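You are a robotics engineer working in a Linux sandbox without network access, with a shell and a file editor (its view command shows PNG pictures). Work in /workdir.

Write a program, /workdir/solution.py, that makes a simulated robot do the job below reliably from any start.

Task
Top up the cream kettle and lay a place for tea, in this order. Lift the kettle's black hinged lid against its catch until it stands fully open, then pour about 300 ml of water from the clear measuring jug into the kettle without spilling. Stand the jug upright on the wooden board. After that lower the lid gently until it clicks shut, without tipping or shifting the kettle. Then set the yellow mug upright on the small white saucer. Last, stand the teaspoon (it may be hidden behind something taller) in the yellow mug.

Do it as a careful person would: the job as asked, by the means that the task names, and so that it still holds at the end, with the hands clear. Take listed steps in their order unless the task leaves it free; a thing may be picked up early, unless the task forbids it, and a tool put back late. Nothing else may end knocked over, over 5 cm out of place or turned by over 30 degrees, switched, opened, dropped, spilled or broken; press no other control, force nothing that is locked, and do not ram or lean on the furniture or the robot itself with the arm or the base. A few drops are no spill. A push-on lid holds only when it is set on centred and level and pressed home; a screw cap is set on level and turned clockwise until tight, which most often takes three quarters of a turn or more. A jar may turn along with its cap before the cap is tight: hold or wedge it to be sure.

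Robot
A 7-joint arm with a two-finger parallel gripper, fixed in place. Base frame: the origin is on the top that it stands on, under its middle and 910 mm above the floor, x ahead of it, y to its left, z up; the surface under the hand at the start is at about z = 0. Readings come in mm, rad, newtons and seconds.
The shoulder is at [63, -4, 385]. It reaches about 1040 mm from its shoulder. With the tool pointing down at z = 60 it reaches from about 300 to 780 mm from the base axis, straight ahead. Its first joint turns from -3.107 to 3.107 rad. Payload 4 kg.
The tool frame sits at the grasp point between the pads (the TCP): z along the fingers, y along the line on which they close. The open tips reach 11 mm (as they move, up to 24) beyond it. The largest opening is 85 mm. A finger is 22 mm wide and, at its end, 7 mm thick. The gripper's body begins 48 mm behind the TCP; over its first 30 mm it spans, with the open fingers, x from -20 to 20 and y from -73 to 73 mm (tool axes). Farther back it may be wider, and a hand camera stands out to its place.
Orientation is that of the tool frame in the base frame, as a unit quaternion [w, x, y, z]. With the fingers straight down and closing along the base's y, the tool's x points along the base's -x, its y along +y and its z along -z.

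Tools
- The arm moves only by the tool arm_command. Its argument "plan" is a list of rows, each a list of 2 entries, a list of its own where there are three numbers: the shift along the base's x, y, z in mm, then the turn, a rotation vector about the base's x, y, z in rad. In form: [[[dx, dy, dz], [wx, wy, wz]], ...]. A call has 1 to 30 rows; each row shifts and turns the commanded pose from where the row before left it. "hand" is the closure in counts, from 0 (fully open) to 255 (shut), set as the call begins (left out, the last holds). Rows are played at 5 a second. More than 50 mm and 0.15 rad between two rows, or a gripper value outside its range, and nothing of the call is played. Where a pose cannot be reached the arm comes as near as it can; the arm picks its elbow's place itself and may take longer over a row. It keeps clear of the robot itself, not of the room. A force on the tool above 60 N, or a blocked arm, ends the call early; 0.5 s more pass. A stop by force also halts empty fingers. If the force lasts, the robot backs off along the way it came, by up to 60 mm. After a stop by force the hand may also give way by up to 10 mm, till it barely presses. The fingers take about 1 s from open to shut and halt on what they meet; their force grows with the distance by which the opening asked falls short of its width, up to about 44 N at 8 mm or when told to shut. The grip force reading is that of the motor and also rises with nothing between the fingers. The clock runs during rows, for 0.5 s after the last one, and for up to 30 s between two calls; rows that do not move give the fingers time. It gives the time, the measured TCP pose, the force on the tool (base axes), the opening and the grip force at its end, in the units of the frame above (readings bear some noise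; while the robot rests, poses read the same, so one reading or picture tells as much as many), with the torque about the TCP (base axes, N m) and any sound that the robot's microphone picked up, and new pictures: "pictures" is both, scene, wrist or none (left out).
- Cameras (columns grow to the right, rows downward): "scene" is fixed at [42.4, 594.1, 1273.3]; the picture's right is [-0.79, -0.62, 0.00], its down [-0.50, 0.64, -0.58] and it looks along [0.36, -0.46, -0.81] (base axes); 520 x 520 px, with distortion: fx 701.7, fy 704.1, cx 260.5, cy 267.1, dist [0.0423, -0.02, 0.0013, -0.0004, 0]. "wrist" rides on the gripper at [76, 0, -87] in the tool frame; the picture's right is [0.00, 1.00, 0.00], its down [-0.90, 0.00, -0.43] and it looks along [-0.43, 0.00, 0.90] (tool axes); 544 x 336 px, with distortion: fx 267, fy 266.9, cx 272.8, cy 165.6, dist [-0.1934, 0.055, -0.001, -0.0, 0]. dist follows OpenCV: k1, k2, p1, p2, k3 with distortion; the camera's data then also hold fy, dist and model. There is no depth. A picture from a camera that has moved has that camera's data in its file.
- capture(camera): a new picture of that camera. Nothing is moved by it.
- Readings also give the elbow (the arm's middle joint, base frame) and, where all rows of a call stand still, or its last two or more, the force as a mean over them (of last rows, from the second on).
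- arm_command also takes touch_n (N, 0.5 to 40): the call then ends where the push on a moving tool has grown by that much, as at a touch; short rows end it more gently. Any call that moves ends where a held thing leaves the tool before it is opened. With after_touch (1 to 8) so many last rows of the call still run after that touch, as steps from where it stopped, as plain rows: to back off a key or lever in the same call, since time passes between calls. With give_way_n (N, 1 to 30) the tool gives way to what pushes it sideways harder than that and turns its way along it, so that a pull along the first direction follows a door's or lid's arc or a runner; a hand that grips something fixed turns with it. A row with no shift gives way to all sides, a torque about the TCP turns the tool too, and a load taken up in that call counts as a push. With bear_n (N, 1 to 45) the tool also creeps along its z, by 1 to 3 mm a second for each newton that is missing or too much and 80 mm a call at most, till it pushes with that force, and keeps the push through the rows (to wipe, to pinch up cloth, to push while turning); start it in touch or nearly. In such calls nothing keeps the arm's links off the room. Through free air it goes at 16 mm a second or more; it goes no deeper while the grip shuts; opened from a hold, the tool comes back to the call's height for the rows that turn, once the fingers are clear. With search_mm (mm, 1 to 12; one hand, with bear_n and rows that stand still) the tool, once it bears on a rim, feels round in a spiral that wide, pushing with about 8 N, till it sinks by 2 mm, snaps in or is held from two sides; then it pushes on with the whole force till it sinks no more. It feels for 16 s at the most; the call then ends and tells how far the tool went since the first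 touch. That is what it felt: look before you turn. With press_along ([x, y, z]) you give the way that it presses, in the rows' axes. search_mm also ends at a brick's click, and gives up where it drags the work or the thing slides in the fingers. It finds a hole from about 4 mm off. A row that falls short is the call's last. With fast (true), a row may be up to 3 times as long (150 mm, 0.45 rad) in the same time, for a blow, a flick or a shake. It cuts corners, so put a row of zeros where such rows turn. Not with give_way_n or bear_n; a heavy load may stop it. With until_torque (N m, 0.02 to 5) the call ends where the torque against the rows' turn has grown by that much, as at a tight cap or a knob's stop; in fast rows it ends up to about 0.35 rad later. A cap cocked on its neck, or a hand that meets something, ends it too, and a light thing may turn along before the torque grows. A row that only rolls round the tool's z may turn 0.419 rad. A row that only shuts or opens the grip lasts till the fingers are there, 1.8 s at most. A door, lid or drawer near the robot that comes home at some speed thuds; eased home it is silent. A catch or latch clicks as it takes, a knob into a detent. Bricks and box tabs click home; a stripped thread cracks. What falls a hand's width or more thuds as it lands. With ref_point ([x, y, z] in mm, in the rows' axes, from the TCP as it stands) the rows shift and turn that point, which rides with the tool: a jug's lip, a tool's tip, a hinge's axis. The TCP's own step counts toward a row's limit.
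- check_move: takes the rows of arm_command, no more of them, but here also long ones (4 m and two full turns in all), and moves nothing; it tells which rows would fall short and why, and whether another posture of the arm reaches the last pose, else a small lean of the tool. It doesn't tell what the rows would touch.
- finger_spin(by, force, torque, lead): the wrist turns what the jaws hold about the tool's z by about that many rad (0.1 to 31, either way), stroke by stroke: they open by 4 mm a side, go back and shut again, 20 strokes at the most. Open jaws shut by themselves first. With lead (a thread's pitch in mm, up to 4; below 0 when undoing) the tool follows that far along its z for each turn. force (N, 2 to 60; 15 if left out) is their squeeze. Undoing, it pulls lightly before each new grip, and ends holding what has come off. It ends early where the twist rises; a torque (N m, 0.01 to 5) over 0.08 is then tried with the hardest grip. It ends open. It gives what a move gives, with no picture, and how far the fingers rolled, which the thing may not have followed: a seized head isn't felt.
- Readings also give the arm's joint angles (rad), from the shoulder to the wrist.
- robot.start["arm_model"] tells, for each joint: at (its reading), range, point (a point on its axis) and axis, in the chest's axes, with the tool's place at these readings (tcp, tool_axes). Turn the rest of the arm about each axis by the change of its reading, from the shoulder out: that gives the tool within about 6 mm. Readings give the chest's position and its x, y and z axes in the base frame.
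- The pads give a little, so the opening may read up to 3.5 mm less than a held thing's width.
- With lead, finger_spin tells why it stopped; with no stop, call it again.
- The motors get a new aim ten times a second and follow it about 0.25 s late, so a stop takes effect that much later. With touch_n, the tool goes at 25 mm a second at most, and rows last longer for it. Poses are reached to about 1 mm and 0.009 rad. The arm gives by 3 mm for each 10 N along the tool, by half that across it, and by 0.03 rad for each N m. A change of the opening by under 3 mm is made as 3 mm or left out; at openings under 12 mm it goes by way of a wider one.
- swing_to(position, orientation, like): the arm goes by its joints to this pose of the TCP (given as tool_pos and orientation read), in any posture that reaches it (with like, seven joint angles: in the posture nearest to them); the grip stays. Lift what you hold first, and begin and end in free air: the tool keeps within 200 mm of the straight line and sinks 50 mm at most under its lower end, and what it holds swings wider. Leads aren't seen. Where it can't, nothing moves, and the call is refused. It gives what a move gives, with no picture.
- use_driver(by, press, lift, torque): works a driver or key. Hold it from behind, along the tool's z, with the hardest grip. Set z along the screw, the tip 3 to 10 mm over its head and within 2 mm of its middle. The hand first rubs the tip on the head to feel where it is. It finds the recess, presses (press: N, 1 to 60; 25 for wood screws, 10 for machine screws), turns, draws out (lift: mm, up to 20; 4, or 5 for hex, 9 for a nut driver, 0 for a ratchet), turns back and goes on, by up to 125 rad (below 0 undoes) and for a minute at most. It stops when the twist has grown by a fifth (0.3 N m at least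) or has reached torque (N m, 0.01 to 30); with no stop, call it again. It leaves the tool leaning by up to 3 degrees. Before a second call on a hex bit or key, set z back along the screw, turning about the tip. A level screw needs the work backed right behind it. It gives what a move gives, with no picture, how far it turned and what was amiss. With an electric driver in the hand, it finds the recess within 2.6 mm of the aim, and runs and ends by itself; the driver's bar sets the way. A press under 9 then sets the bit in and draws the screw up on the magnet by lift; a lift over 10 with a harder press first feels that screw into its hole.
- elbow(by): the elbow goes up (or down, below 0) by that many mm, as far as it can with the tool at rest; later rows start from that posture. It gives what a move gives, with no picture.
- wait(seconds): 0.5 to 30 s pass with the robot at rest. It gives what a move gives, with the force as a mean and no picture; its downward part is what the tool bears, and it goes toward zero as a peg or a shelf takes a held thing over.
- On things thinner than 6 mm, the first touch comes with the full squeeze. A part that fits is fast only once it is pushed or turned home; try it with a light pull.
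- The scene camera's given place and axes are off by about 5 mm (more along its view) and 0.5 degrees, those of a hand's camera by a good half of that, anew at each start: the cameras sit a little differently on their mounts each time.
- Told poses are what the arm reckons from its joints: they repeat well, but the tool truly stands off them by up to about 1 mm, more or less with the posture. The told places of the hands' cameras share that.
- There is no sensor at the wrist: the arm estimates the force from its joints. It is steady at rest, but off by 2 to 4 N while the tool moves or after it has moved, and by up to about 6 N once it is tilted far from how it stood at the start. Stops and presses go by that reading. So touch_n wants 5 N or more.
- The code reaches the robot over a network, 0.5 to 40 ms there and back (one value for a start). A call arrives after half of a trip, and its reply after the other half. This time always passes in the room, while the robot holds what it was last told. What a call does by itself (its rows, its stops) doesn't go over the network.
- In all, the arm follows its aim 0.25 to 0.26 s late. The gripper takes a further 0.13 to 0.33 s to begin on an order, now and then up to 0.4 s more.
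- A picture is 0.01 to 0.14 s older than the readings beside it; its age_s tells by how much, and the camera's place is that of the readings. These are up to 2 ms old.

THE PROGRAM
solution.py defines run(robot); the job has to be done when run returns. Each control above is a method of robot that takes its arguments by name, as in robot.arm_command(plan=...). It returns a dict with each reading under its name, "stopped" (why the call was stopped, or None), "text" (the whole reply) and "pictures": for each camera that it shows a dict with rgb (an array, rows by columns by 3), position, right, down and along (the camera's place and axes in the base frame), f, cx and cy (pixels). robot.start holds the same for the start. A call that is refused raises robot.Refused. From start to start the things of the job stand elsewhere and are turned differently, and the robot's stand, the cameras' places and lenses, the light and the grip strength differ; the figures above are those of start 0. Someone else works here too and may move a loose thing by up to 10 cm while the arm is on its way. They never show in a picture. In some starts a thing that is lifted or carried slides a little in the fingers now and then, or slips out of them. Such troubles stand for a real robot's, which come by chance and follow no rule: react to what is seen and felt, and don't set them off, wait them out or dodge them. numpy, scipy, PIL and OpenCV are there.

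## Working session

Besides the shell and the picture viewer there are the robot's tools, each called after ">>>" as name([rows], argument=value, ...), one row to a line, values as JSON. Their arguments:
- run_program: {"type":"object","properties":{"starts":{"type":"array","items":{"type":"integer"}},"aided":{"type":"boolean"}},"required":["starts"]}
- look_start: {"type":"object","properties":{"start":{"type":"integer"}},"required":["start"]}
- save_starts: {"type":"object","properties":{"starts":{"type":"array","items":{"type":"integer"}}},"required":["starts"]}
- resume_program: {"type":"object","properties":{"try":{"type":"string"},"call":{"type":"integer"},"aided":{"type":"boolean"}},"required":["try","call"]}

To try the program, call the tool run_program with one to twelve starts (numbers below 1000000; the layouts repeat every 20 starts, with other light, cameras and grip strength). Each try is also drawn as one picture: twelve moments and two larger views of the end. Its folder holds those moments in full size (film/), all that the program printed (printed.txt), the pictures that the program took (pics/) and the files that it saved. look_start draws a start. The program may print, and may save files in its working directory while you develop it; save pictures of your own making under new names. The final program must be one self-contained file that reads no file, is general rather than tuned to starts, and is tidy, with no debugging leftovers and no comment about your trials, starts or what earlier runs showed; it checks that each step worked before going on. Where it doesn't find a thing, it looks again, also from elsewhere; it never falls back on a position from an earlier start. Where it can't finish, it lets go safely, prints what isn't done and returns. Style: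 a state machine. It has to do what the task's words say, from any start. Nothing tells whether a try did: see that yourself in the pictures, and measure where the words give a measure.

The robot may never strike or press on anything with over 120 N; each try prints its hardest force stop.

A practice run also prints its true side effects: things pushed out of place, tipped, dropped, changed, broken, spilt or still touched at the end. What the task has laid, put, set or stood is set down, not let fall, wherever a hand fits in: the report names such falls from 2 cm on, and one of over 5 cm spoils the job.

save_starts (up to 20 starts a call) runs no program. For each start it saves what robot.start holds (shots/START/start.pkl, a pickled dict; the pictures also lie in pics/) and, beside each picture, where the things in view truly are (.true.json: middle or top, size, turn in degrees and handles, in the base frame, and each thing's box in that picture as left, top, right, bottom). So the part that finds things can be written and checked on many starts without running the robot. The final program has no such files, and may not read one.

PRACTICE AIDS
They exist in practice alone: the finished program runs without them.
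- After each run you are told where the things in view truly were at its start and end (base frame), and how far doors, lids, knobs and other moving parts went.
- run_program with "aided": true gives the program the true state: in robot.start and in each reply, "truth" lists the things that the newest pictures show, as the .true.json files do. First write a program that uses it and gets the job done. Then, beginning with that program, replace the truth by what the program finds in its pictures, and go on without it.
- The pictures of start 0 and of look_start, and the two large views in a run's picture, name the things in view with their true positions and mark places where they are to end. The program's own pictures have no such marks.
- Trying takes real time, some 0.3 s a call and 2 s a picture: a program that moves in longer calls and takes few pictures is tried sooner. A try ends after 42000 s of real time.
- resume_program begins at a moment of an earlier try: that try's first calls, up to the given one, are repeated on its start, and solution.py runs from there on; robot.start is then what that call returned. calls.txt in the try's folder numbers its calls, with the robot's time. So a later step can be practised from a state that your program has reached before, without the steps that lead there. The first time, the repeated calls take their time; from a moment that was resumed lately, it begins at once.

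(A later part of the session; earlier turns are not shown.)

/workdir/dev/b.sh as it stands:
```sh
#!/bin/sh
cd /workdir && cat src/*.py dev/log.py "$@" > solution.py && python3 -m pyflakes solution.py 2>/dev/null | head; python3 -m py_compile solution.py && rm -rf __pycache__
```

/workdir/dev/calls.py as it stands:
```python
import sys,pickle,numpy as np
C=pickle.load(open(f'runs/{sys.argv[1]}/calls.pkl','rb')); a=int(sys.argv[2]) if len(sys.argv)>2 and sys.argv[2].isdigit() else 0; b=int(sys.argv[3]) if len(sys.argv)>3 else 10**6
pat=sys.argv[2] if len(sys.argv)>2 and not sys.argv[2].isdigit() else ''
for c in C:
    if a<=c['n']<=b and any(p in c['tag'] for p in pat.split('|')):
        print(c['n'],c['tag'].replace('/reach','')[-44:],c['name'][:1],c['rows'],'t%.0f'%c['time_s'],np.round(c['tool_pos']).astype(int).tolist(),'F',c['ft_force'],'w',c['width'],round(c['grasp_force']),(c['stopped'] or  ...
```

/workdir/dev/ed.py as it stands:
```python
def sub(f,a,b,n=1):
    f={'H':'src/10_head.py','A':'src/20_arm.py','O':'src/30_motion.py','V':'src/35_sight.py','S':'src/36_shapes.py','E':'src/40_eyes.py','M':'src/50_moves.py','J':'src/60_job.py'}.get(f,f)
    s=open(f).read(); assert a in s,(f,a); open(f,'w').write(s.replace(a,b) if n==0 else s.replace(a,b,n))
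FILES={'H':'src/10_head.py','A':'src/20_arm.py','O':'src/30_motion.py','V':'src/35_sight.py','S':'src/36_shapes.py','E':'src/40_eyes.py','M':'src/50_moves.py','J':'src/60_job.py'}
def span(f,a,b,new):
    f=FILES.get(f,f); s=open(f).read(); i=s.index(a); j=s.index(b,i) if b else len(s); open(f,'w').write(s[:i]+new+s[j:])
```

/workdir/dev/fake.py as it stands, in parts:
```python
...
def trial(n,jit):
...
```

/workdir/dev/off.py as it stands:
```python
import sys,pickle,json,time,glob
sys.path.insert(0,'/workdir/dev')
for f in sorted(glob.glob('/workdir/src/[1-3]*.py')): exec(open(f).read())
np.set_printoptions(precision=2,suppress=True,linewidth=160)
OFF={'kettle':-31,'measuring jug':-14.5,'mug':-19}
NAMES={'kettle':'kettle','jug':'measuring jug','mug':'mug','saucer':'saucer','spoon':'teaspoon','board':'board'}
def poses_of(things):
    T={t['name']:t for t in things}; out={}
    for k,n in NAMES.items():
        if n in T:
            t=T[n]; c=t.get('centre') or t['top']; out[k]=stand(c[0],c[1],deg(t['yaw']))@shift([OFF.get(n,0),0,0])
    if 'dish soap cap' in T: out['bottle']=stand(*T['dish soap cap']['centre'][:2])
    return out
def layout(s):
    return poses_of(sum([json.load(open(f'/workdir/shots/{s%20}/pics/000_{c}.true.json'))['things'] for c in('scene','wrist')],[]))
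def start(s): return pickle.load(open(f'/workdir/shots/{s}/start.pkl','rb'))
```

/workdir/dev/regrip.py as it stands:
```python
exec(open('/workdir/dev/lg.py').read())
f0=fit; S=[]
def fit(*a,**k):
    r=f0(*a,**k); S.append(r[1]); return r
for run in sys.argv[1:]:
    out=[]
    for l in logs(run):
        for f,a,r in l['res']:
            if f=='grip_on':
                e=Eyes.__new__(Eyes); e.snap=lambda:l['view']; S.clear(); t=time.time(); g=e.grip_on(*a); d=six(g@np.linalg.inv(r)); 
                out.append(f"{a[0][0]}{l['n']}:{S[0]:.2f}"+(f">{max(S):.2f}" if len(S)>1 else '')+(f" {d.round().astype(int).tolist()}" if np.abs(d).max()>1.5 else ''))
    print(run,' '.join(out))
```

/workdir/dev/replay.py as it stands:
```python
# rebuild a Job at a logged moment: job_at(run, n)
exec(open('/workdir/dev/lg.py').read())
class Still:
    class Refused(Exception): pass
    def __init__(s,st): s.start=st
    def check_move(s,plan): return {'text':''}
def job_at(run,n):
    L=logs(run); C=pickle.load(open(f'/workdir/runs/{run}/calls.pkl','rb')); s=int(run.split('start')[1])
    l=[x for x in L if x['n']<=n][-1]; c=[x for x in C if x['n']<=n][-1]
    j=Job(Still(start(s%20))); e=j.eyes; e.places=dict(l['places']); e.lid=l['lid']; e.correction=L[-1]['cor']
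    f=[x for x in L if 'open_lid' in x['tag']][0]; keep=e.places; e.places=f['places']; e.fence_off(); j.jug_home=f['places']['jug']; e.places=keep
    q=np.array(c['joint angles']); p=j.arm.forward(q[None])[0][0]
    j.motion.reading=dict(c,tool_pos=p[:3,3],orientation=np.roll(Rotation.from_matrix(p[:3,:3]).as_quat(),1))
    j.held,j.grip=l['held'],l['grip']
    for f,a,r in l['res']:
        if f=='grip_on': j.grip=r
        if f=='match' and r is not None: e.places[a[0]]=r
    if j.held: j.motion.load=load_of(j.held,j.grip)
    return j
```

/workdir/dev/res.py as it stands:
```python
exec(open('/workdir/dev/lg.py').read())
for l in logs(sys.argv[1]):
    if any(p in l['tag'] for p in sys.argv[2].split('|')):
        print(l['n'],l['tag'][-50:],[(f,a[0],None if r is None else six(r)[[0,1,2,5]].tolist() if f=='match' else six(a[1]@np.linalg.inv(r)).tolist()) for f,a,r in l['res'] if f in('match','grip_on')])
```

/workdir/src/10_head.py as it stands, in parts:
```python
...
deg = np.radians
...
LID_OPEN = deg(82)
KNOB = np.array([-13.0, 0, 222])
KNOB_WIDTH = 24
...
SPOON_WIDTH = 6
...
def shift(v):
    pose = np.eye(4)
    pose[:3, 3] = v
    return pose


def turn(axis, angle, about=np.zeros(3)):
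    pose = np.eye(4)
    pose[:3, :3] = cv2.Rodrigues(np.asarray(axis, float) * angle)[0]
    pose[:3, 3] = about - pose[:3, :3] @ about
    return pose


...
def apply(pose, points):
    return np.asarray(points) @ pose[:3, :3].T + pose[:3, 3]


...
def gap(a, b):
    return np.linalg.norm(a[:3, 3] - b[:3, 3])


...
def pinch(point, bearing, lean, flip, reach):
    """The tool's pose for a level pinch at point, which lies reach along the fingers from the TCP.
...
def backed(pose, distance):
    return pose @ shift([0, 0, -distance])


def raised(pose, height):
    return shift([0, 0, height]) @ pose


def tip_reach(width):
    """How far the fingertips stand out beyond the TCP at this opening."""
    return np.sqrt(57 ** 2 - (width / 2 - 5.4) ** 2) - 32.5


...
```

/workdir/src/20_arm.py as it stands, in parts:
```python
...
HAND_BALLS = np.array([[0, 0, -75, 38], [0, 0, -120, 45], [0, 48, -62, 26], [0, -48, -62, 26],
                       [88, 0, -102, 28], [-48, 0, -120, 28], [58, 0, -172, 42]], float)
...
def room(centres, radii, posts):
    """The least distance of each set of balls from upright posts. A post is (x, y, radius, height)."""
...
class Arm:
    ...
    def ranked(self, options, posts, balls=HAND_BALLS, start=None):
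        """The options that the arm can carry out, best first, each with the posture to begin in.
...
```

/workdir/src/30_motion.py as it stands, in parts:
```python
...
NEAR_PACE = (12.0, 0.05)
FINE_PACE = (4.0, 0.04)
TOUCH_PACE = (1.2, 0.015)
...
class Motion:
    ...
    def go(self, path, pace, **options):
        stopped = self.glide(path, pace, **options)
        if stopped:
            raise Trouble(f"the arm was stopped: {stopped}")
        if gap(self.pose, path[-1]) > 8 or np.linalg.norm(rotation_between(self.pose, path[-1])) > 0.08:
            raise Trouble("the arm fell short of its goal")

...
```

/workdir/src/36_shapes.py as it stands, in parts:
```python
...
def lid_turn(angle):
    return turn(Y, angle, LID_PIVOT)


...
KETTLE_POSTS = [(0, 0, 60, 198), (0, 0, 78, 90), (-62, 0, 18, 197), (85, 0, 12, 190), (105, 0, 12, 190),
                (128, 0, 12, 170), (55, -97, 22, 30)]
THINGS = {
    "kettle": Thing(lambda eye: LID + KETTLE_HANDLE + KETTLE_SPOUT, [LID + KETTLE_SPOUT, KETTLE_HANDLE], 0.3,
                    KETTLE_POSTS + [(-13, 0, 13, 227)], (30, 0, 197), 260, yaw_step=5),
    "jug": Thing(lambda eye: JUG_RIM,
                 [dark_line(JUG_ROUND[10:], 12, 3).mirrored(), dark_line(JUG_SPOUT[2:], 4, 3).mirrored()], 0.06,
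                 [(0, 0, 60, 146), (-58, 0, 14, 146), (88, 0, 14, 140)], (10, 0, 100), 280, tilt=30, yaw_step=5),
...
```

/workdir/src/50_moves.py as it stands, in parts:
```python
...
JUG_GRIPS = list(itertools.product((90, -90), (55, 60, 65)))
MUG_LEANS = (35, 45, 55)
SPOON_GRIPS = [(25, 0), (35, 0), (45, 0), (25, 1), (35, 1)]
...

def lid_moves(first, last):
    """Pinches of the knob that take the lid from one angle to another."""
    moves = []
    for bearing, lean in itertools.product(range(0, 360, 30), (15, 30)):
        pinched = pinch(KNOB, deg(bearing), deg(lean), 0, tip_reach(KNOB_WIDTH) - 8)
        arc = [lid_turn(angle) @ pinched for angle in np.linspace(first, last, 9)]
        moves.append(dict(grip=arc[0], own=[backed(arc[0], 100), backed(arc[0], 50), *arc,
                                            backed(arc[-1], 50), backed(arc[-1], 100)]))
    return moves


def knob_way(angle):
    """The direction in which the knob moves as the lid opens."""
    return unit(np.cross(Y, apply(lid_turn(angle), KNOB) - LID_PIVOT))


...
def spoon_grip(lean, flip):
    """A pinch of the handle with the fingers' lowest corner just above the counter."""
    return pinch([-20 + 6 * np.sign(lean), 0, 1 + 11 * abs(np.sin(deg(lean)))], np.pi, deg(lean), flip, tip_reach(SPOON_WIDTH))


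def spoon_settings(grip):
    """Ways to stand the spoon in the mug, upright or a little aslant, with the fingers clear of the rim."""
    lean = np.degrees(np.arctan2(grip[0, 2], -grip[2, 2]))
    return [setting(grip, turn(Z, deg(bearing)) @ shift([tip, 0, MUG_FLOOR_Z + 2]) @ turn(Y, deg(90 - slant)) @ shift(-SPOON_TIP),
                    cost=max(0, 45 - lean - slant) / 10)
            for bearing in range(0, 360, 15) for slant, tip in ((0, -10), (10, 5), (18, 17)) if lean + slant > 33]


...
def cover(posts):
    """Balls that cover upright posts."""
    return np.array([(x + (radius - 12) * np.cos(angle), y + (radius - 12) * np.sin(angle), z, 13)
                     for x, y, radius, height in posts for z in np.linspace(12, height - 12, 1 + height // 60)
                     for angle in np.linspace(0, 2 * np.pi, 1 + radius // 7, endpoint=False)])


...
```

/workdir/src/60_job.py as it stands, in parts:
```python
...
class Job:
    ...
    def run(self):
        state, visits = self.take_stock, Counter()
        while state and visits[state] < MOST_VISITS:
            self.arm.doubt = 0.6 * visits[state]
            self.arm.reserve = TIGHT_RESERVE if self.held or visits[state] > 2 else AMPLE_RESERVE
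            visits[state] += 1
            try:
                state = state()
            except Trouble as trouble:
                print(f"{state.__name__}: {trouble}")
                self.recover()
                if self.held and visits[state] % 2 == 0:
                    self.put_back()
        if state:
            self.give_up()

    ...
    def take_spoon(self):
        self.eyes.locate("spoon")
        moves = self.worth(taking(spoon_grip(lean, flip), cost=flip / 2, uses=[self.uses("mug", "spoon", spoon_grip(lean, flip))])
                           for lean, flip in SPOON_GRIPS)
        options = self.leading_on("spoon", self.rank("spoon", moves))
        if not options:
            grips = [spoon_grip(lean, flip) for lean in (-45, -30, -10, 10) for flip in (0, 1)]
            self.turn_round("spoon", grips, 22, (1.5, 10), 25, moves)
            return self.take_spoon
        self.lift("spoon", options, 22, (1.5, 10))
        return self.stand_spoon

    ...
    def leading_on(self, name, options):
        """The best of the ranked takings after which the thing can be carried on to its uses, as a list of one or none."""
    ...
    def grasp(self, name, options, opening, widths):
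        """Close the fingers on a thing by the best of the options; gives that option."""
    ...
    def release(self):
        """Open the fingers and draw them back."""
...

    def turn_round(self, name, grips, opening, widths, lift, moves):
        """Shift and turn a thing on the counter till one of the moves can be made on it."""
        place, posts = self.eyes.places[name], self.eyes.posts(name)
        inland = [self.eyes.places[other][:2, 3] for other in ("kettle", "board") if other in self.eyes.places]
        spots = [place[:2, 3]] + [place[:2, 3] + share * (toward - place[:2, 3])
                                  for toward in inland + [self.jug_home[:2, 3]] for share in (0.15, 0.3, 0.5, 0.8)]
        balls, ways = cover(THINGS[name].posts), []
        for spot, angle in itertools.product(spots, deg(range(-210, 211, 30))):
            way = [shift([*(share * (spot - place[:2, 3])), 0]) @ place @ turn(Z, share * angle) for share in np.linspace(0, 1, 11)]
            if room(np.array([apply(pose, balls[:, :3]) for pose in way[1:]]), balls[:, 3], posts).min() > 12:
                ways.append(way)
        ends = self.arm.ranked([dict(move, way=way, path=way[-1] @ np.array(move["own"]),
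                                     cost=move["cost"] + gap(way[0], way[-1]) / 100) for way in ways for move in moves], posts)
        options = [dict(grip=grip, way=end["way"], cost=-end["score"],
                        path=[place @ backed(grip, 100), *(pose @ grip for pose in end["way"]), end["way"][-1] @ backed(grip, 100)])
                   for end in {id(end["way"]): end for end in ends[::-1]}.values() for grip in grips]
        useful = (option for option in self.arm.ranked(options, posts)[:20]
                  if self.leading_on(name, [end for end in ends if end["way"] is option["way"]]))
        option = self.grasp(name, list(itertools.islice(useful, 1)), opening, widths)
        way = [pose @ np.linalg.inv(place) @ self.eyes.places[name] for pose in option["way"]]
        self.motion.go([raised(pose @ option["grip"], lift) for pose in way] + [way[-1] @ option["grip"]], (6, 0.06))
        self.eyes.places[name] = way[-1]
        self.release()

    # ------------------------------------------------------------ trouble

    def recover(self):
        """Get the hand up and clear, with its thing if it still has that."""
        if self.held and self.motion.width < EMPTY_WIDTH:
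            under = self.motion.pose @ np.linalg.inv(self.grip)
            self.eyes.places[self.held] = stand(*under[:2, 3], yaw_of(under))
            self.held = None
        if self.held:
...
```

```bash
cd /workdir; cat > /tmp/e.py <<'EOF'
exec(open('dev/ed.py').read())
span('M','def lid_moves(first, last):','def knob_way','''def lid_moves(first, last):
    """Pinches of the knob that take the lid from one angle to another, with the hand never below the knob."""
    moves = []
    for bearing, (lean, flip) in itertools.product(range(0, 360, 20), ((15, 0), (30, 0), (45, 0), (15, 1), (30, 1))):
        pinched = pinch(KNOB, deg(bearing), deg(lean), flip, tip_reach(KNOB_WIDTH) - min(8, 12 - lean / 7.5))
        arc = [lid_turn(angle) @ pinched for angle in np.linspace(first, last, 9)]
        own = [backed(arc[0], 100), backed(arc[0], 50), *arc, backed(arc[-1], 50), backed(arc[-1], 100)]
        hand = np.array([apply(pose, HAND_BALLS[:, :3]) for pose in own])
        if (lid_turn(LID_OPEN) @ pinched)[2, 2] < 0.2 and room(hand, HAND_BALLS[:, 3], KETTLE_POSTS).min() > 12:
            moves.append(dict(grip=arc[0], own=own, cost=flip + (lean > 30)))
    return moves


''')
sub('M','MUG_LEANS = (35, 45, 55)','MUG_LEANS = (25, 35, 45, 55, 65)')
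sub('J','visits[state] > 2 else','visits[state] > 1 else')
EOF
python3 /tmp/e.py; cat > dev/why.py <<'EOF'
# runs the fake on given seeds with jitter, printing places. usage: why.py JIT seeds...
import sys
A=sys.argv[1:]; __name__='x'
exec(open('/workdir/dev/fake.py').read())
from multiprocessing import Pool
__name__='__main__'
def one(n): return trial(n,float(A[0]))
one.__module__='__main__'
with Pool() as p:
    for l in p.map(one,[int(a) for a in A[1:]],1): print(l)
EOF
sed -i "s|    return f\"{n} done|    if jit: notes.insert(0,f\"[{k}({T[k][0,3]:.0f},{T[k][1,3]:.0f},{np.degrees(yaw_of(T[k])):.0f})]\")\n    return f\"{n} done|" dev/fake.py
export OMP_NUM_THREADS=1 OPENBLAS_NUM_THREADS=1; timeout 200 python3 dev/why.py 0 11 14 8 17 | cut -c1-260;  timeout 370 python3 dev/why.py 100 27 79 25 28 58 37 56 67 76 23 33 48 | cut -c1-330
```

```text
11 done 6 t428 cpu45 sw8 bottle kettle2.9 jug- jug- jug10.0 jug5.6 kettle1.6 mug8.1 spoon12.0 spoon7.9 {"take_jug: it is out of the arm's reach": 2}
14 done 6 t378 cpu15 sw3 bottle kettle2.9 jug11.9 jug7.4 kettle3.4 mug8.1 spoon12.0 spoon7.8 
8 done 6 t394 cpu24 sw6 bottle kettle2.9 jug11.7 jug7.4 kettle4.0 mug7.4 spoon12.0 spoon7.6 
17 done 6 t413 cpu16 sw4 bottle(32, 'stand_jug', array([ 357., -510.,  321.]), array([ 0.6,  0.5, -0.6])) kettle3.4 jug11.8 jug7.3 kettle3.8 mug8.1 spoon10.4 spoon7.7 
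27 done 0 t65 cpu4 sw0 bottle [kettle(551,101,68)] kettle- kettle- kettle- kettle- kettle- kettle- kettle- kettle- {"open_lid: it is out of the arm's reach": 8, 'Not done: open the lid, pour the water, stand the jug on the board, shut the lid, set the mug on the saucer, stand the spoon in the mug': 1}
79 done 6 t357 cpu13 sw6 bottle [kettle(682,31,-68)] kettle0.8 jug7.5 kettle- kettle- kettle1.4 mug7.7 spoon11.8 spoon7.3 {"shut_lid: it is out of the arm's reach": 2}
25 done 4 t310 cpu13 sw4 bottle [saucer(1000,-180,-16)] kettle3.9 jug11.9 jug7.6 kettle3.8 mug- mug- mug- mug- mug- mug- mug- {"take_mug: it is out of the arm's reach": 8, 'Not done: set the mug on the saucer, stand the spoon in the mug': 1}
28 done 4 t311 cpu23 sw4 bottle [saucer(1000,-177,-78)] kettle2.9 jug11.7 jug7.4 kettle4.0 mug- mug- mug- mug- mug- mug- mug- {"take_mug: it is out of the arm's reach": 8, 'Not done: set the mug on the saucer, stand the spoon in the mug': 1}
58 done 4 t364 cpu19 sw2 bottle(21, 'set_mug', array([ 575., -170.,   57.]), array([ 0.8,  0.2, -0.6])) [saucer(958,-178,-108)] kettle3.9 jug11.8 jug7.3 kettle3.8 mug- mug- mug3.3 mug- mug- mug- mug- {"take_mug: it is out of the arm's reach": 7, 'set_mug: no way to carry it was found': 2, 'Not done: set the mug on the saucer, st
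37 done 5 t348 cpu19 sw3 bottle(32, 'stand_jug', array([ 357., -510.,  321.]), array([ 0.6,  0.5, -0.6])) [spoon(792,274,108)] kettle3.4 jug11.8 jug7.3 kettle3.8 mug8.1 spoon- spoon- spoon- spoon- spoon- spoon- {"take_spoon: it is out of the arm's reach": 8, 'Not done: stand the spoon in the mug': 1}
56 done 5 t339 cpu16 sw4 bottle [spoon(763,229,33)] kettle3.9 jug11.6 jug7.2 kettle3.8 mug7.4 spoon- spoon- spoon- spoon- spoon- spoon- {"take_spoon: it is out of the arm's reach": 8, 'Not done: stand the spoon in the mug': 1}
67 done 5 t335 cpu21 sw6 bottle [spoon(759,331,125)] kettle3.9 jug10.8 jug6.2 kettle3.7 mug8.1 spoon- spoon- spoon- spoon- spoon- spoon- {"take_spoon: it is out of the arm's reach": 8, 'Not done: stand the spoon in the mug': 1}
76 done 6 t407 cpu20 sw4 bottle [saucer(982,-122,10)] kettle3.9 jug11.6 jug7.2 kettle3.8 mug- mug- mug3.7 mug4.9 spoon4.3 {"take_mug: it is out of the arm's reach": 2, 'set_mug: no way to carry it was found': 2}
23 done 6 t395 cpu21 sw6 bottle [spoon(653,289,21)] kettle3.5 jug10.6 jug7.0 kettle3.7 mug7.6 spoon12.1 spoon7.7 
33 done 6 t354 cpu16 sw4 bottle(9, 'stand_jug', array([220., -72.,  88.]), array([-0.5, -0.7, -0.4])) [board(243,-135,-156)] kettle3.9 jug11.4 jug7.2 kettle3.9 mug8.1 spoon5.0 
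48 done 6 t391 cpu26 sw5 bottle [mug(754,-361,-135)] kettle2.9 jug11.7 jug7.4 kettle4.0 mug7.6 spoon12.0 spoon7.6 
```

```bash
cd /workdir; cat > /tmp/e.py <<'EOF'
exec(open('dev/ed.py').read())
span('J','    def turn_round(self','    # ------------------------------------------------------------ trouble','''    def free_ways(self, name):
        """Ways on which a thing can be shifted toward the middle of the work and turned, without meeting another."""
        place, posts, balls = self.eyes.places[name], self.eyes.posts(name), cover(THINGS[name].posts)
        inland = [self.jug_home, *(self.eyes.places[other] for other in ("kettle", "board"))]
        steps = [np.zeros(3)] + [share * (toward - place)[:3, 3] * [1, 1, 0]
                                 for toward in inland for share in (0.15, 0.3, 0.5, 0.8)]
        for step, angle in itertools.product(steps, deg(range(-210, 211, 30))):
            way = [shift(share * step) @ place @ turn(Z, share * angle) for share in np.linspace(0, 1, 11)]
            if room(np.array([apply(pose, balls[:, :3]) for pose in way[1:]]), balls[:, 3], posts).min() > 12:
                yield way

    def turn_round(self, name, grips, opening, widths, lift, moves):
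        """Shift and turn a thing on the counter till one of the moves can be made on it, or else draw it nearer."""
        place, posts, ways = self.eyes.places[name], self.eyes.posts(name), list(self.free_ways(name))

        def along(priced_ways):
            return self.arm.ranked([dict(grip=grip, way=way, cost=cost + (abs(grip[2, 1]) > 0.1), path=[
                place @ backed(grip, 100), *(pose @ grip for pose in way), way[-1] @ backed(grip, 100)])
                for way, cost in priced_ways for grip in grips], posts)
        ends = self.arm.ranked([dict(move, way=way, path=way[-1] @ np.array(move["own"]),
                                     cost=move["cost"] + gap(way[0], way[-1]) / 100) for way in ways for move in moves], posts)
        best_ends = {id(end["way"]): (end["way"], -end["score"]) for end in ends[::-1]}
        useful = (option for option in along(best_ends.values())[:20]
                  if self.leading_on(name, [end for end in ends if end["way"] is option["way"]]))
        far = [(way, np.hypot(*way[-1][:2, 3])) for way in ways]
        nearer = [(way, distance / 100) for way, distance in far if 500 < distance < np.hypot(*place[:2, 3]) - 60]
        option = self.grasp(name, list(itertools.islice(useful, 1)) or along(nearer), opening, widths)
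        way = [pose @ np.linalg.inv(place) @ self.eyes.places[name] for pose in option["way"]]
        self.motion.go([raised(pose @ option["grip"], lift) for pose in way] + [way[-1] @ option["grip"]], DRAG_PACE)
        self.eyes.places[name] = way[-1]
        self.release()

''')
sub('O','FINE_PACE = (4.0','DRAG_PACE = (6.0, 0.06)\nFINE_PACE = (4.0')
sub('J','''            grips = [spoon_grip(lean, flip) for lean in (-45, -30, -10, 10) for flip in (0, 1)]
            self.turn_round("spoon", grips,''','''            self.turn_round("spoon", spoon_pushes(),''')
sub('M','def spoon_settings(grip):','''def spoon_pushes():
    """Pinches by which the spoon can be turned; those at its arched neck lean sideways, to reach farther."""
    neck = np.array([8, 0, 7.5])
    return ([spoon_grip(lean, flip) for lean in (-45, -30, -10, 10) for flip in (0, 1)]
            + [turn(X, deg(roll), neck) @ pinch(neck, np.pi, 0, flip, tip_reach(SPOON_WIDTH))
               for roll in (20, -20) for flip in (0, 1)])


def spoon_settings(grip):''')
EOF
python3 /tmp/e.py; export OMP_NUM_THREADS=1 OPENBLAS_NUM_THREADS=1;  timeout 370 python3 dev/why.py 100 37 56 67 | cut -c1-330; timeout 200 python3 dev/why.py 0 12 9 15 11| cut -c1-260
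```

```text
37 done 6 t402 cpu16 sw4 bottle(32, 'stand_jug', array([ 357., -510.,  321.]), array([ 0.6,  0.5, -0.6])) [spoon(792,274,108)] kettle3.4 jug11.8 jug7.3 kettle3.8 mug8.1 spoon7.9 spoon6.2 
56 done 5 t340 cpu16 sw4 bottle [spoon(763,229,33)] kettle3.9 jug11.6 jug7.2 kettle3.8 mug7.4 spoon- spoon- spoon- spoon- spoon- spoon- {"take_spoon: it is out of the arm's reach": 8, 'Not done: stand the spoon in the mug': 1}
67 done 6 t388 cpu16 sw7 bottle [spoon(759,331,125)] kettle3.9 jug10.8 jug6.2 kettle3.7 mug8.1 spoon10.4 spoon7.6 
12 done 6 t398 cpu16 sw6 bottle kettle3.1 jug10.8 jug7.1 kettle3.8 mug7.6 spoon- spoon- spoon9.3 spoon7.1 {"take_spoon: it is out of the arm's reach": 2}
9 done 6 t368 cpu13 sw6 bottle kettle3.9 jug7.3 kettle3.8 mug7.6 spoon9.4 spoon6.2 
15 done 6 t396 cpu16 sw8 bottle kettle3.9 jug- jug- jug3.0 kettle3.9 mug7.4 spoon11.6 spoon7.3 {"take_jug: it is out of the arm's reach": 2}
11 done 6 t427 cpu43 sw9 bottle kettle2.9 jug- jug8.3 jug3.6 kettle1.6 mug8.1 spoon12.0 spoon7.9 {"take_jug: it is out of the arm's reach": 1}
```

```bash
cd /workdir; dev/b.sh
```

```text
(no output)
```

>>> run_program(starts=[71,55,52,54,40,42], aided=false)

```text
start 71: the program ran to its end; ended at 543 s after 231 calls; force stops 0; side effects: none; picture: runs/018_start71/film.png
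truly, at the start (base frame, mm): kettle lid middle [473.0, 365.0, 199.0], turned to -0.0 degrees (shut 0.0, open 82.0); measuring jug middle [244.0, 417.0, 73.0], turned -108.0 degrees; kettle middle [495.0, 348.0, 98.0], turned -37.0 degrees; board top [411.0, 117.0, 14.0], turned 134.0 degrees; mug middle [763.0, 123.0, 48.0], turned 166.0 degrees; saucer top [799.0, 332.0, 6.0], turned 45.0 degrees; teaspoon middle [404.0, 554.0, 7.0], turned -141.0 degrees; mug yellow top [781.0, 119.0, 7.0], turned 166.0 degrees
truly, at the end (base frame, mm): kettle lid middle [473.0, 365.0, 199.0], turned to -0.0 degrees (shut 0.0, open 82.0); measuring jug middle [417.0, 132.0, 87.0], turned 76.0 degrees; kettle middle [495.0, 348.0, 98.0], turned -37.0 degrees; mug middle [784.0, 325.0, 54.0], turned -149.0 degrees; saucer top [799.0, 332.0, 6.0], turned 45.0 degrees; teaspoon middle [810.0, 347.0, 74.0], turned -132.0 degrees; mug yellow top [799.0, 334.0, 13.0], turned -149.0 degrees; saucer middle [799.0, 332.0, 10.0], turned 45.0 degrees; cereal bowl middle [926.0, 205.0, 34.0], turned 45.0 degrees; kettle base middle [702.0, 517.0, 12.0], turned 45.0 degrees; ramekin middle [845.0, 25.0, 23.0], turned 45.0 degrees; dish rack middle [1103.0, 523.0, 63.0], turned 45.0 degrees; kettle base cord middle [608.0, 673.0, 6.0]
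truly, parts that move: kettle lid turns from 0 (shut) to 82 (open) degrees: -0 at the start, -0 to 82 on the way, -0 at the end; tap spout turns from 0 (shut) to -55 (open) degrees: 0 at the start, 0 to 0 on the way, 0 at the end; tap lever turns from 0 (shut) to 40 (open) degrees: 0 at the start, 0 to 0 on the way, 0 at the end; tap temperature dial turns from 0 (shut) to 60 (open) degrees: 0 at the start, 0 to 0 on the way, 0 at the end; kettle switch turns from 0 (shut) to 14 (open) degrees: -0 at the start, -0 to -0 on the way, 0 at the end
take_jug: it is out of the arm's reach
take_jug: it is out of the arm's reach
done 6 t 543.4 ml [390, 388, 390, 391, 77] lid [79.7, 2.5]

start 55: the program ran to its end; ended at 484 s after 242 calls; force stops 0; side effects: none; picture: runs/018_start55/film.png
truly, at the start (base frame, mm): kettle lid middle [622.0, 73.0, 199.0], turned to -0.0 degrees (shut 0.0, open 82.0); measuring jug middle [274.0, 117.0, 73.0], turned -153.0 degrees; kettle middle [621.0, 45.0, 98.0], turned -90.0 degrees; board top [380.0, -80.0, 14.0], turned 0.0 degrees; mug middle [627.0, -205.0, 48.0], turned -38.0 degrees; saucer top [800.0, -180.0, 6.0], turned 0.0 degrees; teaspoon middle [579.0, 291.0, 7.0], turned 99.0 degrees; dish soap cap middle [193.0, -224.0, 183.0], turned -110.0 degrees
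truly, at the end (base frame, mm): kettle lid middle [621.0, 72.0, 199.0], turned to -0.0 degrees (shut 0.0, open 82.0); measuring jug middle [397.0, -75.0, 87.0], turned 32.0 degrees; kettle middle [620.0, 44.0, 98.0], turned -91.0 degrees; mug middle [804.0, -196.0, 54.0], turned -91.0 degrees; saucer top [800.0, -180.0, 6.0], turned 0.0 degrees; teaspoon middle [819.0, -171.0, 74.0], turned -154.0 degrees; mug yellow top [805.0, -178.0, 13.0], turned -91.0 degrees; saucer middle [800.0, -180.0, 10.0], turned 0.0 degrees; cereal bowl middle [800.0, -360.0, 34.0], turned 0.0 degrees; kettle base middle [862.0, 20.0, 12.0], turned 0.0 degrees; ramekin middle [615.0, -430.0, 23.0], turned 0.0 degrees; kettle switch middle [523.0, 21.0, 22.0], turned to 0.0 degrees (shut 0.0, open 14.0); dish rack middle [1150.0, -260.0, 63.0], turned 0.0 degrees
truly, parts that move: kettle lid turns from 0 (shut) to 82 (open) degrees: -0 at the start, -0 to 82 on the way, -0 at the end; kettle switch turns from 0 (shut) to 14 (open) degrees: -0 at the start, -0 to -0 on the way, 0 at the end; tap lever turns from 0 (shut) to 40 (open) degrees: 0 at the start, 0 to 0 on the way, 0 at the end; tap temperature dial turns from 0 (shut) to 60 (open) degrees: 0 at the start, 0 to 0 on the way, 0 at the end; tap spout turns from 0 (shut) to -55 (open) degrees: 0 at the start, 0 to 0 on the way, 0 at the end
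take_jug: it is out of the arm's reach
take_jug: it is out of the arm's reach
take_spoon: the fingers missed their grip on the spoon
done 6 t 484.2 ml [405, 403, 403, 111] lid [81.4, 1.7]

start 52: the program ran to its end; ended at 519 s after 245 calls; force stops 0; side effects: none; picture: runs/018_start52/film.png
truly, at the start (base frame, mm): kettle lid middle [664.0, 28.0, 199.0], turned to -0.0 degrees (shut 0.0, open 82.0); measuring jug middle [417.0, 141.0, 73.0], turned -14.0 degrees; kettle middle [664.0, 0.0, 98.0], turned -89.0 degrees; board top [430.0, -80.0, 14.0], turned 0.0 degrees; mug middle [676.0, -242.0, 48.0], turned 170.0 degrees; saucer top [850.0, -180.0, 6.0], turned 0.0 degrees; teaspoon middle [752.0, 319.0, 7.0], turned -150.0 degrees; mug yellow top [694.0, -245.0, 7.0], turned 170.0 degrees; dish soap cap middle [243.0, -224.0, 183.0], turned -110.0 degrees; dish soap bottle middle [243.0, -224.0, 95.0], turned -110.0 degrees
truly, at the end (base frame, mm): kettle lid middle [663.0, 25.0, 199.0], turned to -0.0 degrees (shut 0.0, open 82.0); measuring jug middle [445.0, -74.0, 87.0], turned 30.0 degrees; kettle middle [663.0, -3.0, 98.0], turned -90.0 degrees; mug middle [835.0, -176.0, 54.0], turned 160.0 degrees; saucer top [850.0, -180.0, 6.0], turned 0.0 degrees; teaspoon middle [870.0, -181.0, 75.0], turned -166.0 degrees; mug yellow top [852.0, -182.0, 13.0], turned 160.0 degrees; saucer middle [850.0, -180.0, 10.0], turned 0.0 degrees; cereal bowl middle [850.0, -360.0, 34.0], turned 0.0 degrees; kettle base middle [912.0, 20.0, 12.0], turned 0.0 degrees; kettle switch middle [566.0, -27.0, 22.0], turned to 0.0 degrees (shut 0.0, open 14.0); ramekin middle [665.0, -430.0, 23.0], turned 0.0 degrees; dish rack middle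 [1200.0, -260.0, 63.0], turned 0.0 degrees
truly, parts that move: kettle lid turns from 0 (shut) to 82 (open) degrees: -0 at the start, -0 to 82 on the way, -0 at the end; kettle switch turns from 0 (shut) to 14 (open) degrees: -0 at the start, -0 to -0 on the way, 0 at the end; tap lever turns from 0 (shut) to 40 (open) degrees: 0 at the start, 0 to 0 on the way, 0 at the end; tap temperature dial turns from 0 (shut) to 60 (open) degrees: 0 at the start, 0 to 0 on the way, 0 at the end
take_mug: the mug is no longer where it was
take_spoon: the arm was stopped: stopped in row 5: the held thing left the tool; the commanded pose is now the measured one
done 6 t 519.4 ml [411, 406, 111] lid [80.7, 0.6]

start 54: the program ran to its end; ended at 459 s after 213 calls; force stops 0; side effects: none; picture: runs/018_start54/film.png
truly, at the start (base frame, mm): kettle lid middle [694.0, 60.0, 199.0], turned to -0.0 degrees (shut 0.0, open 82.0); measuring jug middle [415.0, 228.0, 73.0], turned 4.0 degrees; kettle middle [700.0, 32.0, 98.0], turned -77.0 degrees; board top [374.0, -53.0, 14.0], turned 177.0 degrees; mug middle [674.0, -264.0, 48.0], turned 96.0 degrees; saucer top [850.0, -180.0, 6.0], turned 0.0 degrees; teaspoon middle [650.0, 323.0, 7.0], turned -164.0 degrees; mug yellow top [676.0, -282.0, 7.0], turned 96.0 degrees; dish soap cap middle [243.0, -224.0, 183.0], turned -110.0 degrees
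truly, at the end (base frame, mm): kettle lid middle [693.0, 59.0, 199.0], turned to -0.0 degrees (shut 0.0, open 82.0); measuring jug middle [388.0, -48.0, 87.0], turned 29.0 degrees; kettle middle [699.0, 31.0, 98.0], turned -78.0 degrees; mug middle [848.0, -165.0, 54.0], turned 115.0 degrees; saucer top [850.0, -180.0, 6.0], turned 0.0 degrees; teaspoon middle [871.0, -180.0, 74.0], turned -162.0 degrees; mug yellow top [855.0, -182.0, 13.0], turned 115.0 degrees; saucer middle [850.0, -180.0, 10.0], turned 0.0 degrees; cereal bowl middle [850.0, -360.0, 34.0], turned 0.0 degrees; kettle base middle [912.0, 20.0, 12.0], turned 0.0 degrees; kettle switch middle [609.0, -13.0, 22.0], turned to 0.0 degrees (shut 0.0, open 14.0); ramekin middle [665.0, -430.0, 23.0], turned 0.0 degrees; dish rack middle [1200.0, -260.0, 63.0], turned 0.0 degrees; kettle base cord middle [956.0, 196.0, 6.0]
truly, parts that move: kettle lid turns from 0 (shut) to 82 (open) degrees: -0 at the start, -0 to 82 on the way, -0 at the end; kettle switch turns from 0 (shut) to 14 (open) degrees: -0 at the start, -0 to -0 on the way, 0 at the end; tap lever turns from 0 (shut) to 40 (open) degrees: 0 at the start, 0 to 0 on the way, 0 at the end; tap temperature dial turns from 0 (shut) to 60 (open) degrees: 0 at the start, 0 to 0 on the way, 0 at the end
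done 6 t 458.6 ml [414, 408, 122] lid [79.0, 1.4]

start 40: the program ran to its end; ended at 510 s after 233 calls; force stops 0; side effects: none; picture: runs/018_start40/film.png
truly, at the start (base frame, mm): kettle lid middle [609.0, -27.0, 199.0], turned to -0.0 degrees (shut 0.0, open 82.0); measuring jug middle [374.0, 135.0, 73.0], turned 56.0 degrees; kettle middle [610.0, 1.0, 98.0], turned 90.0 degrees; board top [380.0, -130.0, 14.0], turned 0.0 degrees; mug middle [602.0, -219.0, 48.0], turned 145.0 degrees; saucer top [827.0, -240.0, 6.0], turned -84.0 degrees; teaspoon middle [579.0, 261.0, 7.0], turned -135.0 degrees; dish soap cap middle [193.0, -274.0, 183.0], turned -110.0 degrees
truly, at the end (base frame, mm): kettle lid middle [609.0, -26.0, 199.0], turned to -0.0 degrees (shut 0.0, open 82.0); measuring jug middle [364.0, -130.0, 87.0], turned 167.0 degrees; kettle middle [610.0, 2.0, 98.0], turned 90.0 degrees; mug middle [810.0, -238.0, 54.0], turned 143.0 degrees; saucer top [827.0, -240.0, 6.0], turned -84.0 degrees; teaspoon middle [832.0, -242.0, 71.0], turned -147.0 degrees; saucer middle [827.0, -240.0, 10.0], turned -84.0 degrees; cereal bowl middle [800.0, -410.0, 34.0], turned 0.0 degrees; kettle base middle [862.0, -30.0, 12.0], turned 0.0 degrees; kettle switch middle [707.0, 25.0, 22.0], turned to 0.0 degrees (shut 0.0, open 14.0); ramekin middle [615.0, -480.0, 23.0], turned 0.0 degrees; dish rack middle [1150.0, -310.0, 63.0], turned 0.0 degrees; kettle base cord middle [906.0, 146.0, 6.0]
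truly, parts that move: kettle lid turns from 0 (shut) to 82 (open) degrees: -0 at the start, -0 to 82 on the way, -0 at the end; kettle switch turns from 0 (shut) to 14 (open) degrees: -0 at the start, -0 to -0 on the way, 0 at the end; tap lever turns from 0 (shut) to 40 (open) degrees: 0 at the start, 0 to 0 on the way, 0 at the end; tap temperature dial turns from 0 (shut) to 60 (open) degrees: 0 at the start, 0 to 0 on the way, 0 at the end; tap spout turns from 0 (shut) to -55 (open) degrees: 0 at the start, 0 to 0 on the way, 0 at the end
take_mug: the mug is no longer where it was
done 6 t 510.2 ml [391, 385, 101] lid [79.6, -0.3]

start 42: the program ran to its end; ended at 620 s after 330 calls; force stops 0; side effects: none; picture: runs/018_start42/film.png
truly, at the start (base frame, mm): kettle lid middle [714.0, 88.0, 199.0], turned to -0.0 degrees (shut 0.0, open 82.0); measuring jug middle [446.0, 183.0, 73.0], turned 179.0 degrees; kettle middle [713.0, 60.0, 98.0], turned -92.0 degrees; board top [476.0, -55.0, 14.0], turned 85.0 degrees; mug middle [724.0, -282.0, 48.0], turned -130.0 degrees; saucer top [900.0, -180.0, 6.0], turned 0.0 degrees; teaspoon middle [661.0, 239.0, 7.0], turned -17.0 degrees; dish soap cap middle [293.0, -224.0, 183.0], turned -110.0 degrees; dish soap bottle middle [293.0, -224.0, 95.0], turned -110.0 degrees
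truly, at the end (base frame, mm): kettle lid middle [715.0, 86.0, 199.0], turned to -0.0 degrees (shut 0.0, open 82.0); measuring jug middle [490.0, -44.0, 87.0], turned 58.0 degrees; kettle middle [713.0, 58.0, 98.0], turned -93.0 degrees; mug middle [903.0, -197.0, 54.0], turned -90.0 degrees; saucer top [900.0, -180.0, 6.0], turned 0.0 degrees; teaspoon middle [839.0, -194.0, 20.0], turned 141.0 degrees; mug yellow top [903.0, -179.0, 13.0], turned -90.0 degrees
truly, parts that move: kettle lid turns from 0 (shut) to 82 (open) degrees: -0 at the start, -0 to 82 on the way, -0 at the end; tap spout turns from 0 (shut) to -55 (open) degrees: 0 at the start, 0 to 0 on the way, 0 at the end; tap lever turns from 0 (shut) to 40 (open) degrees: 0 at the start, 0 to 0 on the way, 0 at the end; kettle switch turns from 0 (shut) to 14 (open) degrees: -0 at the start, -0 to -0 on the way, 0 at the end; tap temperature dial turns from 0 (shut) to 60 (open) degrees: 0 at the start, 0 to 0 on the way, 0 at the end
take_spoon: the spoon is no longer where it was
take_spoon: the fingers missed their grip on the spoon
stand_spoon: the arm was stopped: out of reach
stand_spoon: it is out of the arm's reach
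take_spoon: the spoon was not found
take_spoon: the spoon was not found
Traceback (most recent call last):
  File "solution.py", line 347, in glide
    stopped = self.command(rows[first:first + 30], **options)
  File "solution.py", line 322, in command
    self.reading = self.robot.arm_command(plan=rows, pictures="none", **options)
                   ~~~~~~~~~~~~~~~~~~~~~~^^^^^^^^^^^^^^^^^^^^^^^^^^^^^^^^^^^^^^^
  File "solution.py", line 1488, in call
    if s.n > MAXCALLS: raise RuntimeError('too many calls')
                       ^^^^^^^^^^^^^^^^^^^^^^^^^^^^^^^^^^^^
RuntimeError: too many calls
done 5 t 619.5 ml [400, 98] lid [81.5, 1.7]
```

```bash
cd /workdir; python3 dev/res.py 018_start42 'spoon' | head -24 | cut -c1-170; python3 dev/calls.py 018_start42 'grasp:spoon|lift:spoon|stand_spoon|recover|put_back' | cut -c1-180 | head -50
```

```text
162 take_spoon/locate:spoon/look/view_from [('match', 'spoon', [661.9, 239.7, 0.0, -17.3])]
166 take_spoon/lift:spoon/grasp:spoon [('match', 'spoon', [654.0, 241.6, 0.0, -15.8])]
171 take_spoon/locate:spoon/look/view_from [('match', 'spoon', [661.7, 239.0, 0.0, -17.5])]
174 take_spoon/lift:spoon/grasp:spoon [('match', 'spoon', [656.3, 240.9, 0.0, -15.7])]
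183 take_spoon/locate:spoon/look/view_from [('match', 'spoon', [711.5, 251.1, 0.0, -15.3])]
186 take_spoon/locate:spoon/look/view_from [('match', 'spoon', [711.8, 251.3, 0.0, -15.7])]
190 take_spoon/lift:spoon/grasp:spoon [('match', 'spoon', [710.1, 252.8, 0.0, -15.1])]
196 on/set_down:mug/bring:mug/check_grip/grip_on:spoon [('grip_on', 'spoon', [-0.7, 2.0, -2.6, 2.0, -0.0, 2.8])]
200 /set_down:mug/bring:mug/recheck:mug/peek/view_from [('match', 'mug', [903.4, -178.8, 6.0, -88.4])]
204 stand_spoon/set_down:mug/check_grip/grip_on:spoon [('grip_on', 'spoon', [-8.8, -0.9, -9.9, -0.0, 16.9, -2.4])]
207 on/set_down:mug/bring:mug/check_grip/grip_on:spoon [('grip_on', 'spoon', [3.1, -7.1, -24.1, -8.7, 21.6, -0.6])]
216 take_spoon/locate:spoon/look/view_from [('match', 'spoon', None)]
219 take_spoon/locate:spoon/look/view_from [('match', 'spoon', None)]
222 take_spoon/locate:spoon/look/view_from [('match', 'spoon', [841.6, -195.1, 0.0, 141.7])]
225 n/locate:spoon/guesses:spoon/survey/look/view_from []
228 n/locate:spoon/guesses:spoon/survey/look/view_from []
231 n/locate:spoon/guesses:spoon/survey/look/view_from []
234 n/locate:spoon/guesses:spoon/survey/look/view_from []
237 n/locate:spoon/guesses:spoon/survey/look/view_from []
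240 n/locate:spoon/guesses:spoon/survey/look/view_from []
243 n/locate:spoon/guesses:spoon/survey/look/view_from []
246 n/locate:spoon/guesses:spoon/survey/look/view_from []
249 n/locate:spoon/guesses:spoon/survey/look/view_from []
252 n/locate:spoon/guesses:spoon/survey/look/view_from []
163 take_spoon/lift:spoon/grasp:spoon/travel a 5 t357 [643, 228, 445] F [-0.5, 3.4, -2.1] w 85.3 0  
164 ke_spoon/lift:spoon/grasp:spoon/travel/swing s 0 t362 [625, 306, 444] F [1.2, -0.3, 0.5] w 85.3 0  
165 take_spoon/lift:spoon/grasp:spoon/travel a 8 t364 [580, 266, 109] F [2.2, -0.4, 0.2] w 85.3 0  
167 recover/release/open_to a 3 t365 [580, 266, 109] F [2.3, -0.4, 0.3] w 85.3 0  
173 take_spoon/lift:spoon/grasp:spoon/travel a 24 t381 [580, 264, 110] F [0.6, 1.8, 0.5] w 85.3 0  
175 take_spoon/lift:spoon/grasp:spoon/open_to a 3 t383 [579, 265, 110] F [0.9, 1.4, 0.3] w 22.1 0  
176 take_spoon/lift:spoon/grasp:spoon a 9 t387 [630, 248, 27] F [1.3, 1.3, 1.8] w 22.1 0  
177 take_spoon/lift:spoon/grasp:spoon/open_to a 3 t389 [630, 248, 27] F [1.9, 1.2, 1.4] w 0.0 23  
178 recover/release/open_to a 3 t390 [630, 248, 27] F [1.9, 1.2, 1.4] w 22.1 0  
179 recover/release a 9 t393 [574, 264, 109] F [3.1, 1.7, 0.2] w 22.1 0  
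180 recover/release/open_to a 3 t395 [574, 264, 109] F [3.1, 1.6, 0.2] w 84.8 0  
188 take_spoon/lift:spoon/grasp:spoon/travel a 30 t411 [629, 274, 268] F [-1.0, 1.3, 0.6] w 84.8 0  
189 take_spoon/lift:spoon/grasp:spoon/travel a 4 t412 [629, 275, 108] F [1.7, 2.5, 1.1] w 84.8 0  
191 take_spoon/lift:spoon/grasp:spoon/open_to a 3 t414 [629, 274, 108] F [1.7, 2.6, 1.2] w 22.1 0  
192 take_spoon/lift:spoon/grasp:spoon a 9 t419 [683, 261, 27] F [0.8, 0.7, 0.8] w 22.1 0  
193 take_spoon/lift:spoon/grasp:spoon/open_to a 3 t420 [683, 260, 28] F [0.8, 1.3, 1.1] w 7.5 30  
194 take_spoon/lift:spoon a 3 t422 [683, 260, 39] F [1.2, 0.6, -0.3] w 7.5 30  
195 take_spoon/lift:spoon a 17 t426 [684, 260, 238] F [1.2, 1.1, -0.2] w 7.5 30  
198 g/bring:mug/recheck:mug/peek/view_from/carry a 30 t432 [851, -125, 246] F [3.5, 1.7, -0.8] w 7.5 30  
199 g/bring:mug/recheck:mug/peek/view_from/carry a 2 t433 [855, -155, 246] F [1.2, 1.0, -0.2] w 7.5 30  
202 stand_spoon/set_down:mug/bring:mug/carry a 30 t440 [754, -106, 296] F [1.0, 1.0, -0.9] w 7.5 30  
203 stand_spoon/set_down:mug/bring:mug/carry a 18 t444 [894, -179, 324] F [-1.0, 1.1, -2.0] w 7.3 30  
205 stand_spoon/set_down:mug/lower a 17 t452 [890, -178, 163] F [2.8, 1.8, -0.9] w 2.9 25  ['out of reach, approached as far as the arm can: row 15 (row 15: joint 4 at its end (1 i
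206 recover/hoist a 13 t453 [888, -178, 197] F [1.0, 1.4, -0.2] w 2.9 24  ['out of reach, approached as far as the arm can: row 4 (row 4: joint 4 at its end (1 is at the shoulder);
208 stand_spoon/set_down:mug/bring:mug/hoist a 12 t456 [886, -176, 230] F [1.1, 0.3, 0.9] w 2.9 25  ['out of reach, approached as far as the arm can: row 4 (row 4: joint 4 at its e
209 recover/hoist a 9 t457 [884, -176, 252] F [1.3, 0.3, -2.0] w 2.9 24  ['out of reach, approached as far as the arm can: row 3 (row 3: joint 4 at its end (1 is at the shoulder); 
210 put_back a 30 t464 [884, -176, 143] F [1.3, 0.8, -0.5] w 2.9 24 stopped in row 30: the force on the tool changed by as much as was ask 
211 put_back/release/open_to a 3 t465 [883, -176, 143] F [1.7, 0.8, -0.2] w 22.1 0  
212 put_back/release a 9 t468 [842, -180, 233] F [0.4, 1.2, -1.0] w 22.1 0  
213 put_back/release/open_to a 3 t470 [842, -180, 233] F [0.3, 0.7, -1.1] w 85.3 0  
259 recover/release/open_to a 3 t520 [518, 76, 489] F [0.4, 1.9, -0.8] w 85.3 0  
314 recover/release/open_to a 3 t596 [463, -493, 345] F [1.8, -0.2, 1.7] w 85.3 0  
```

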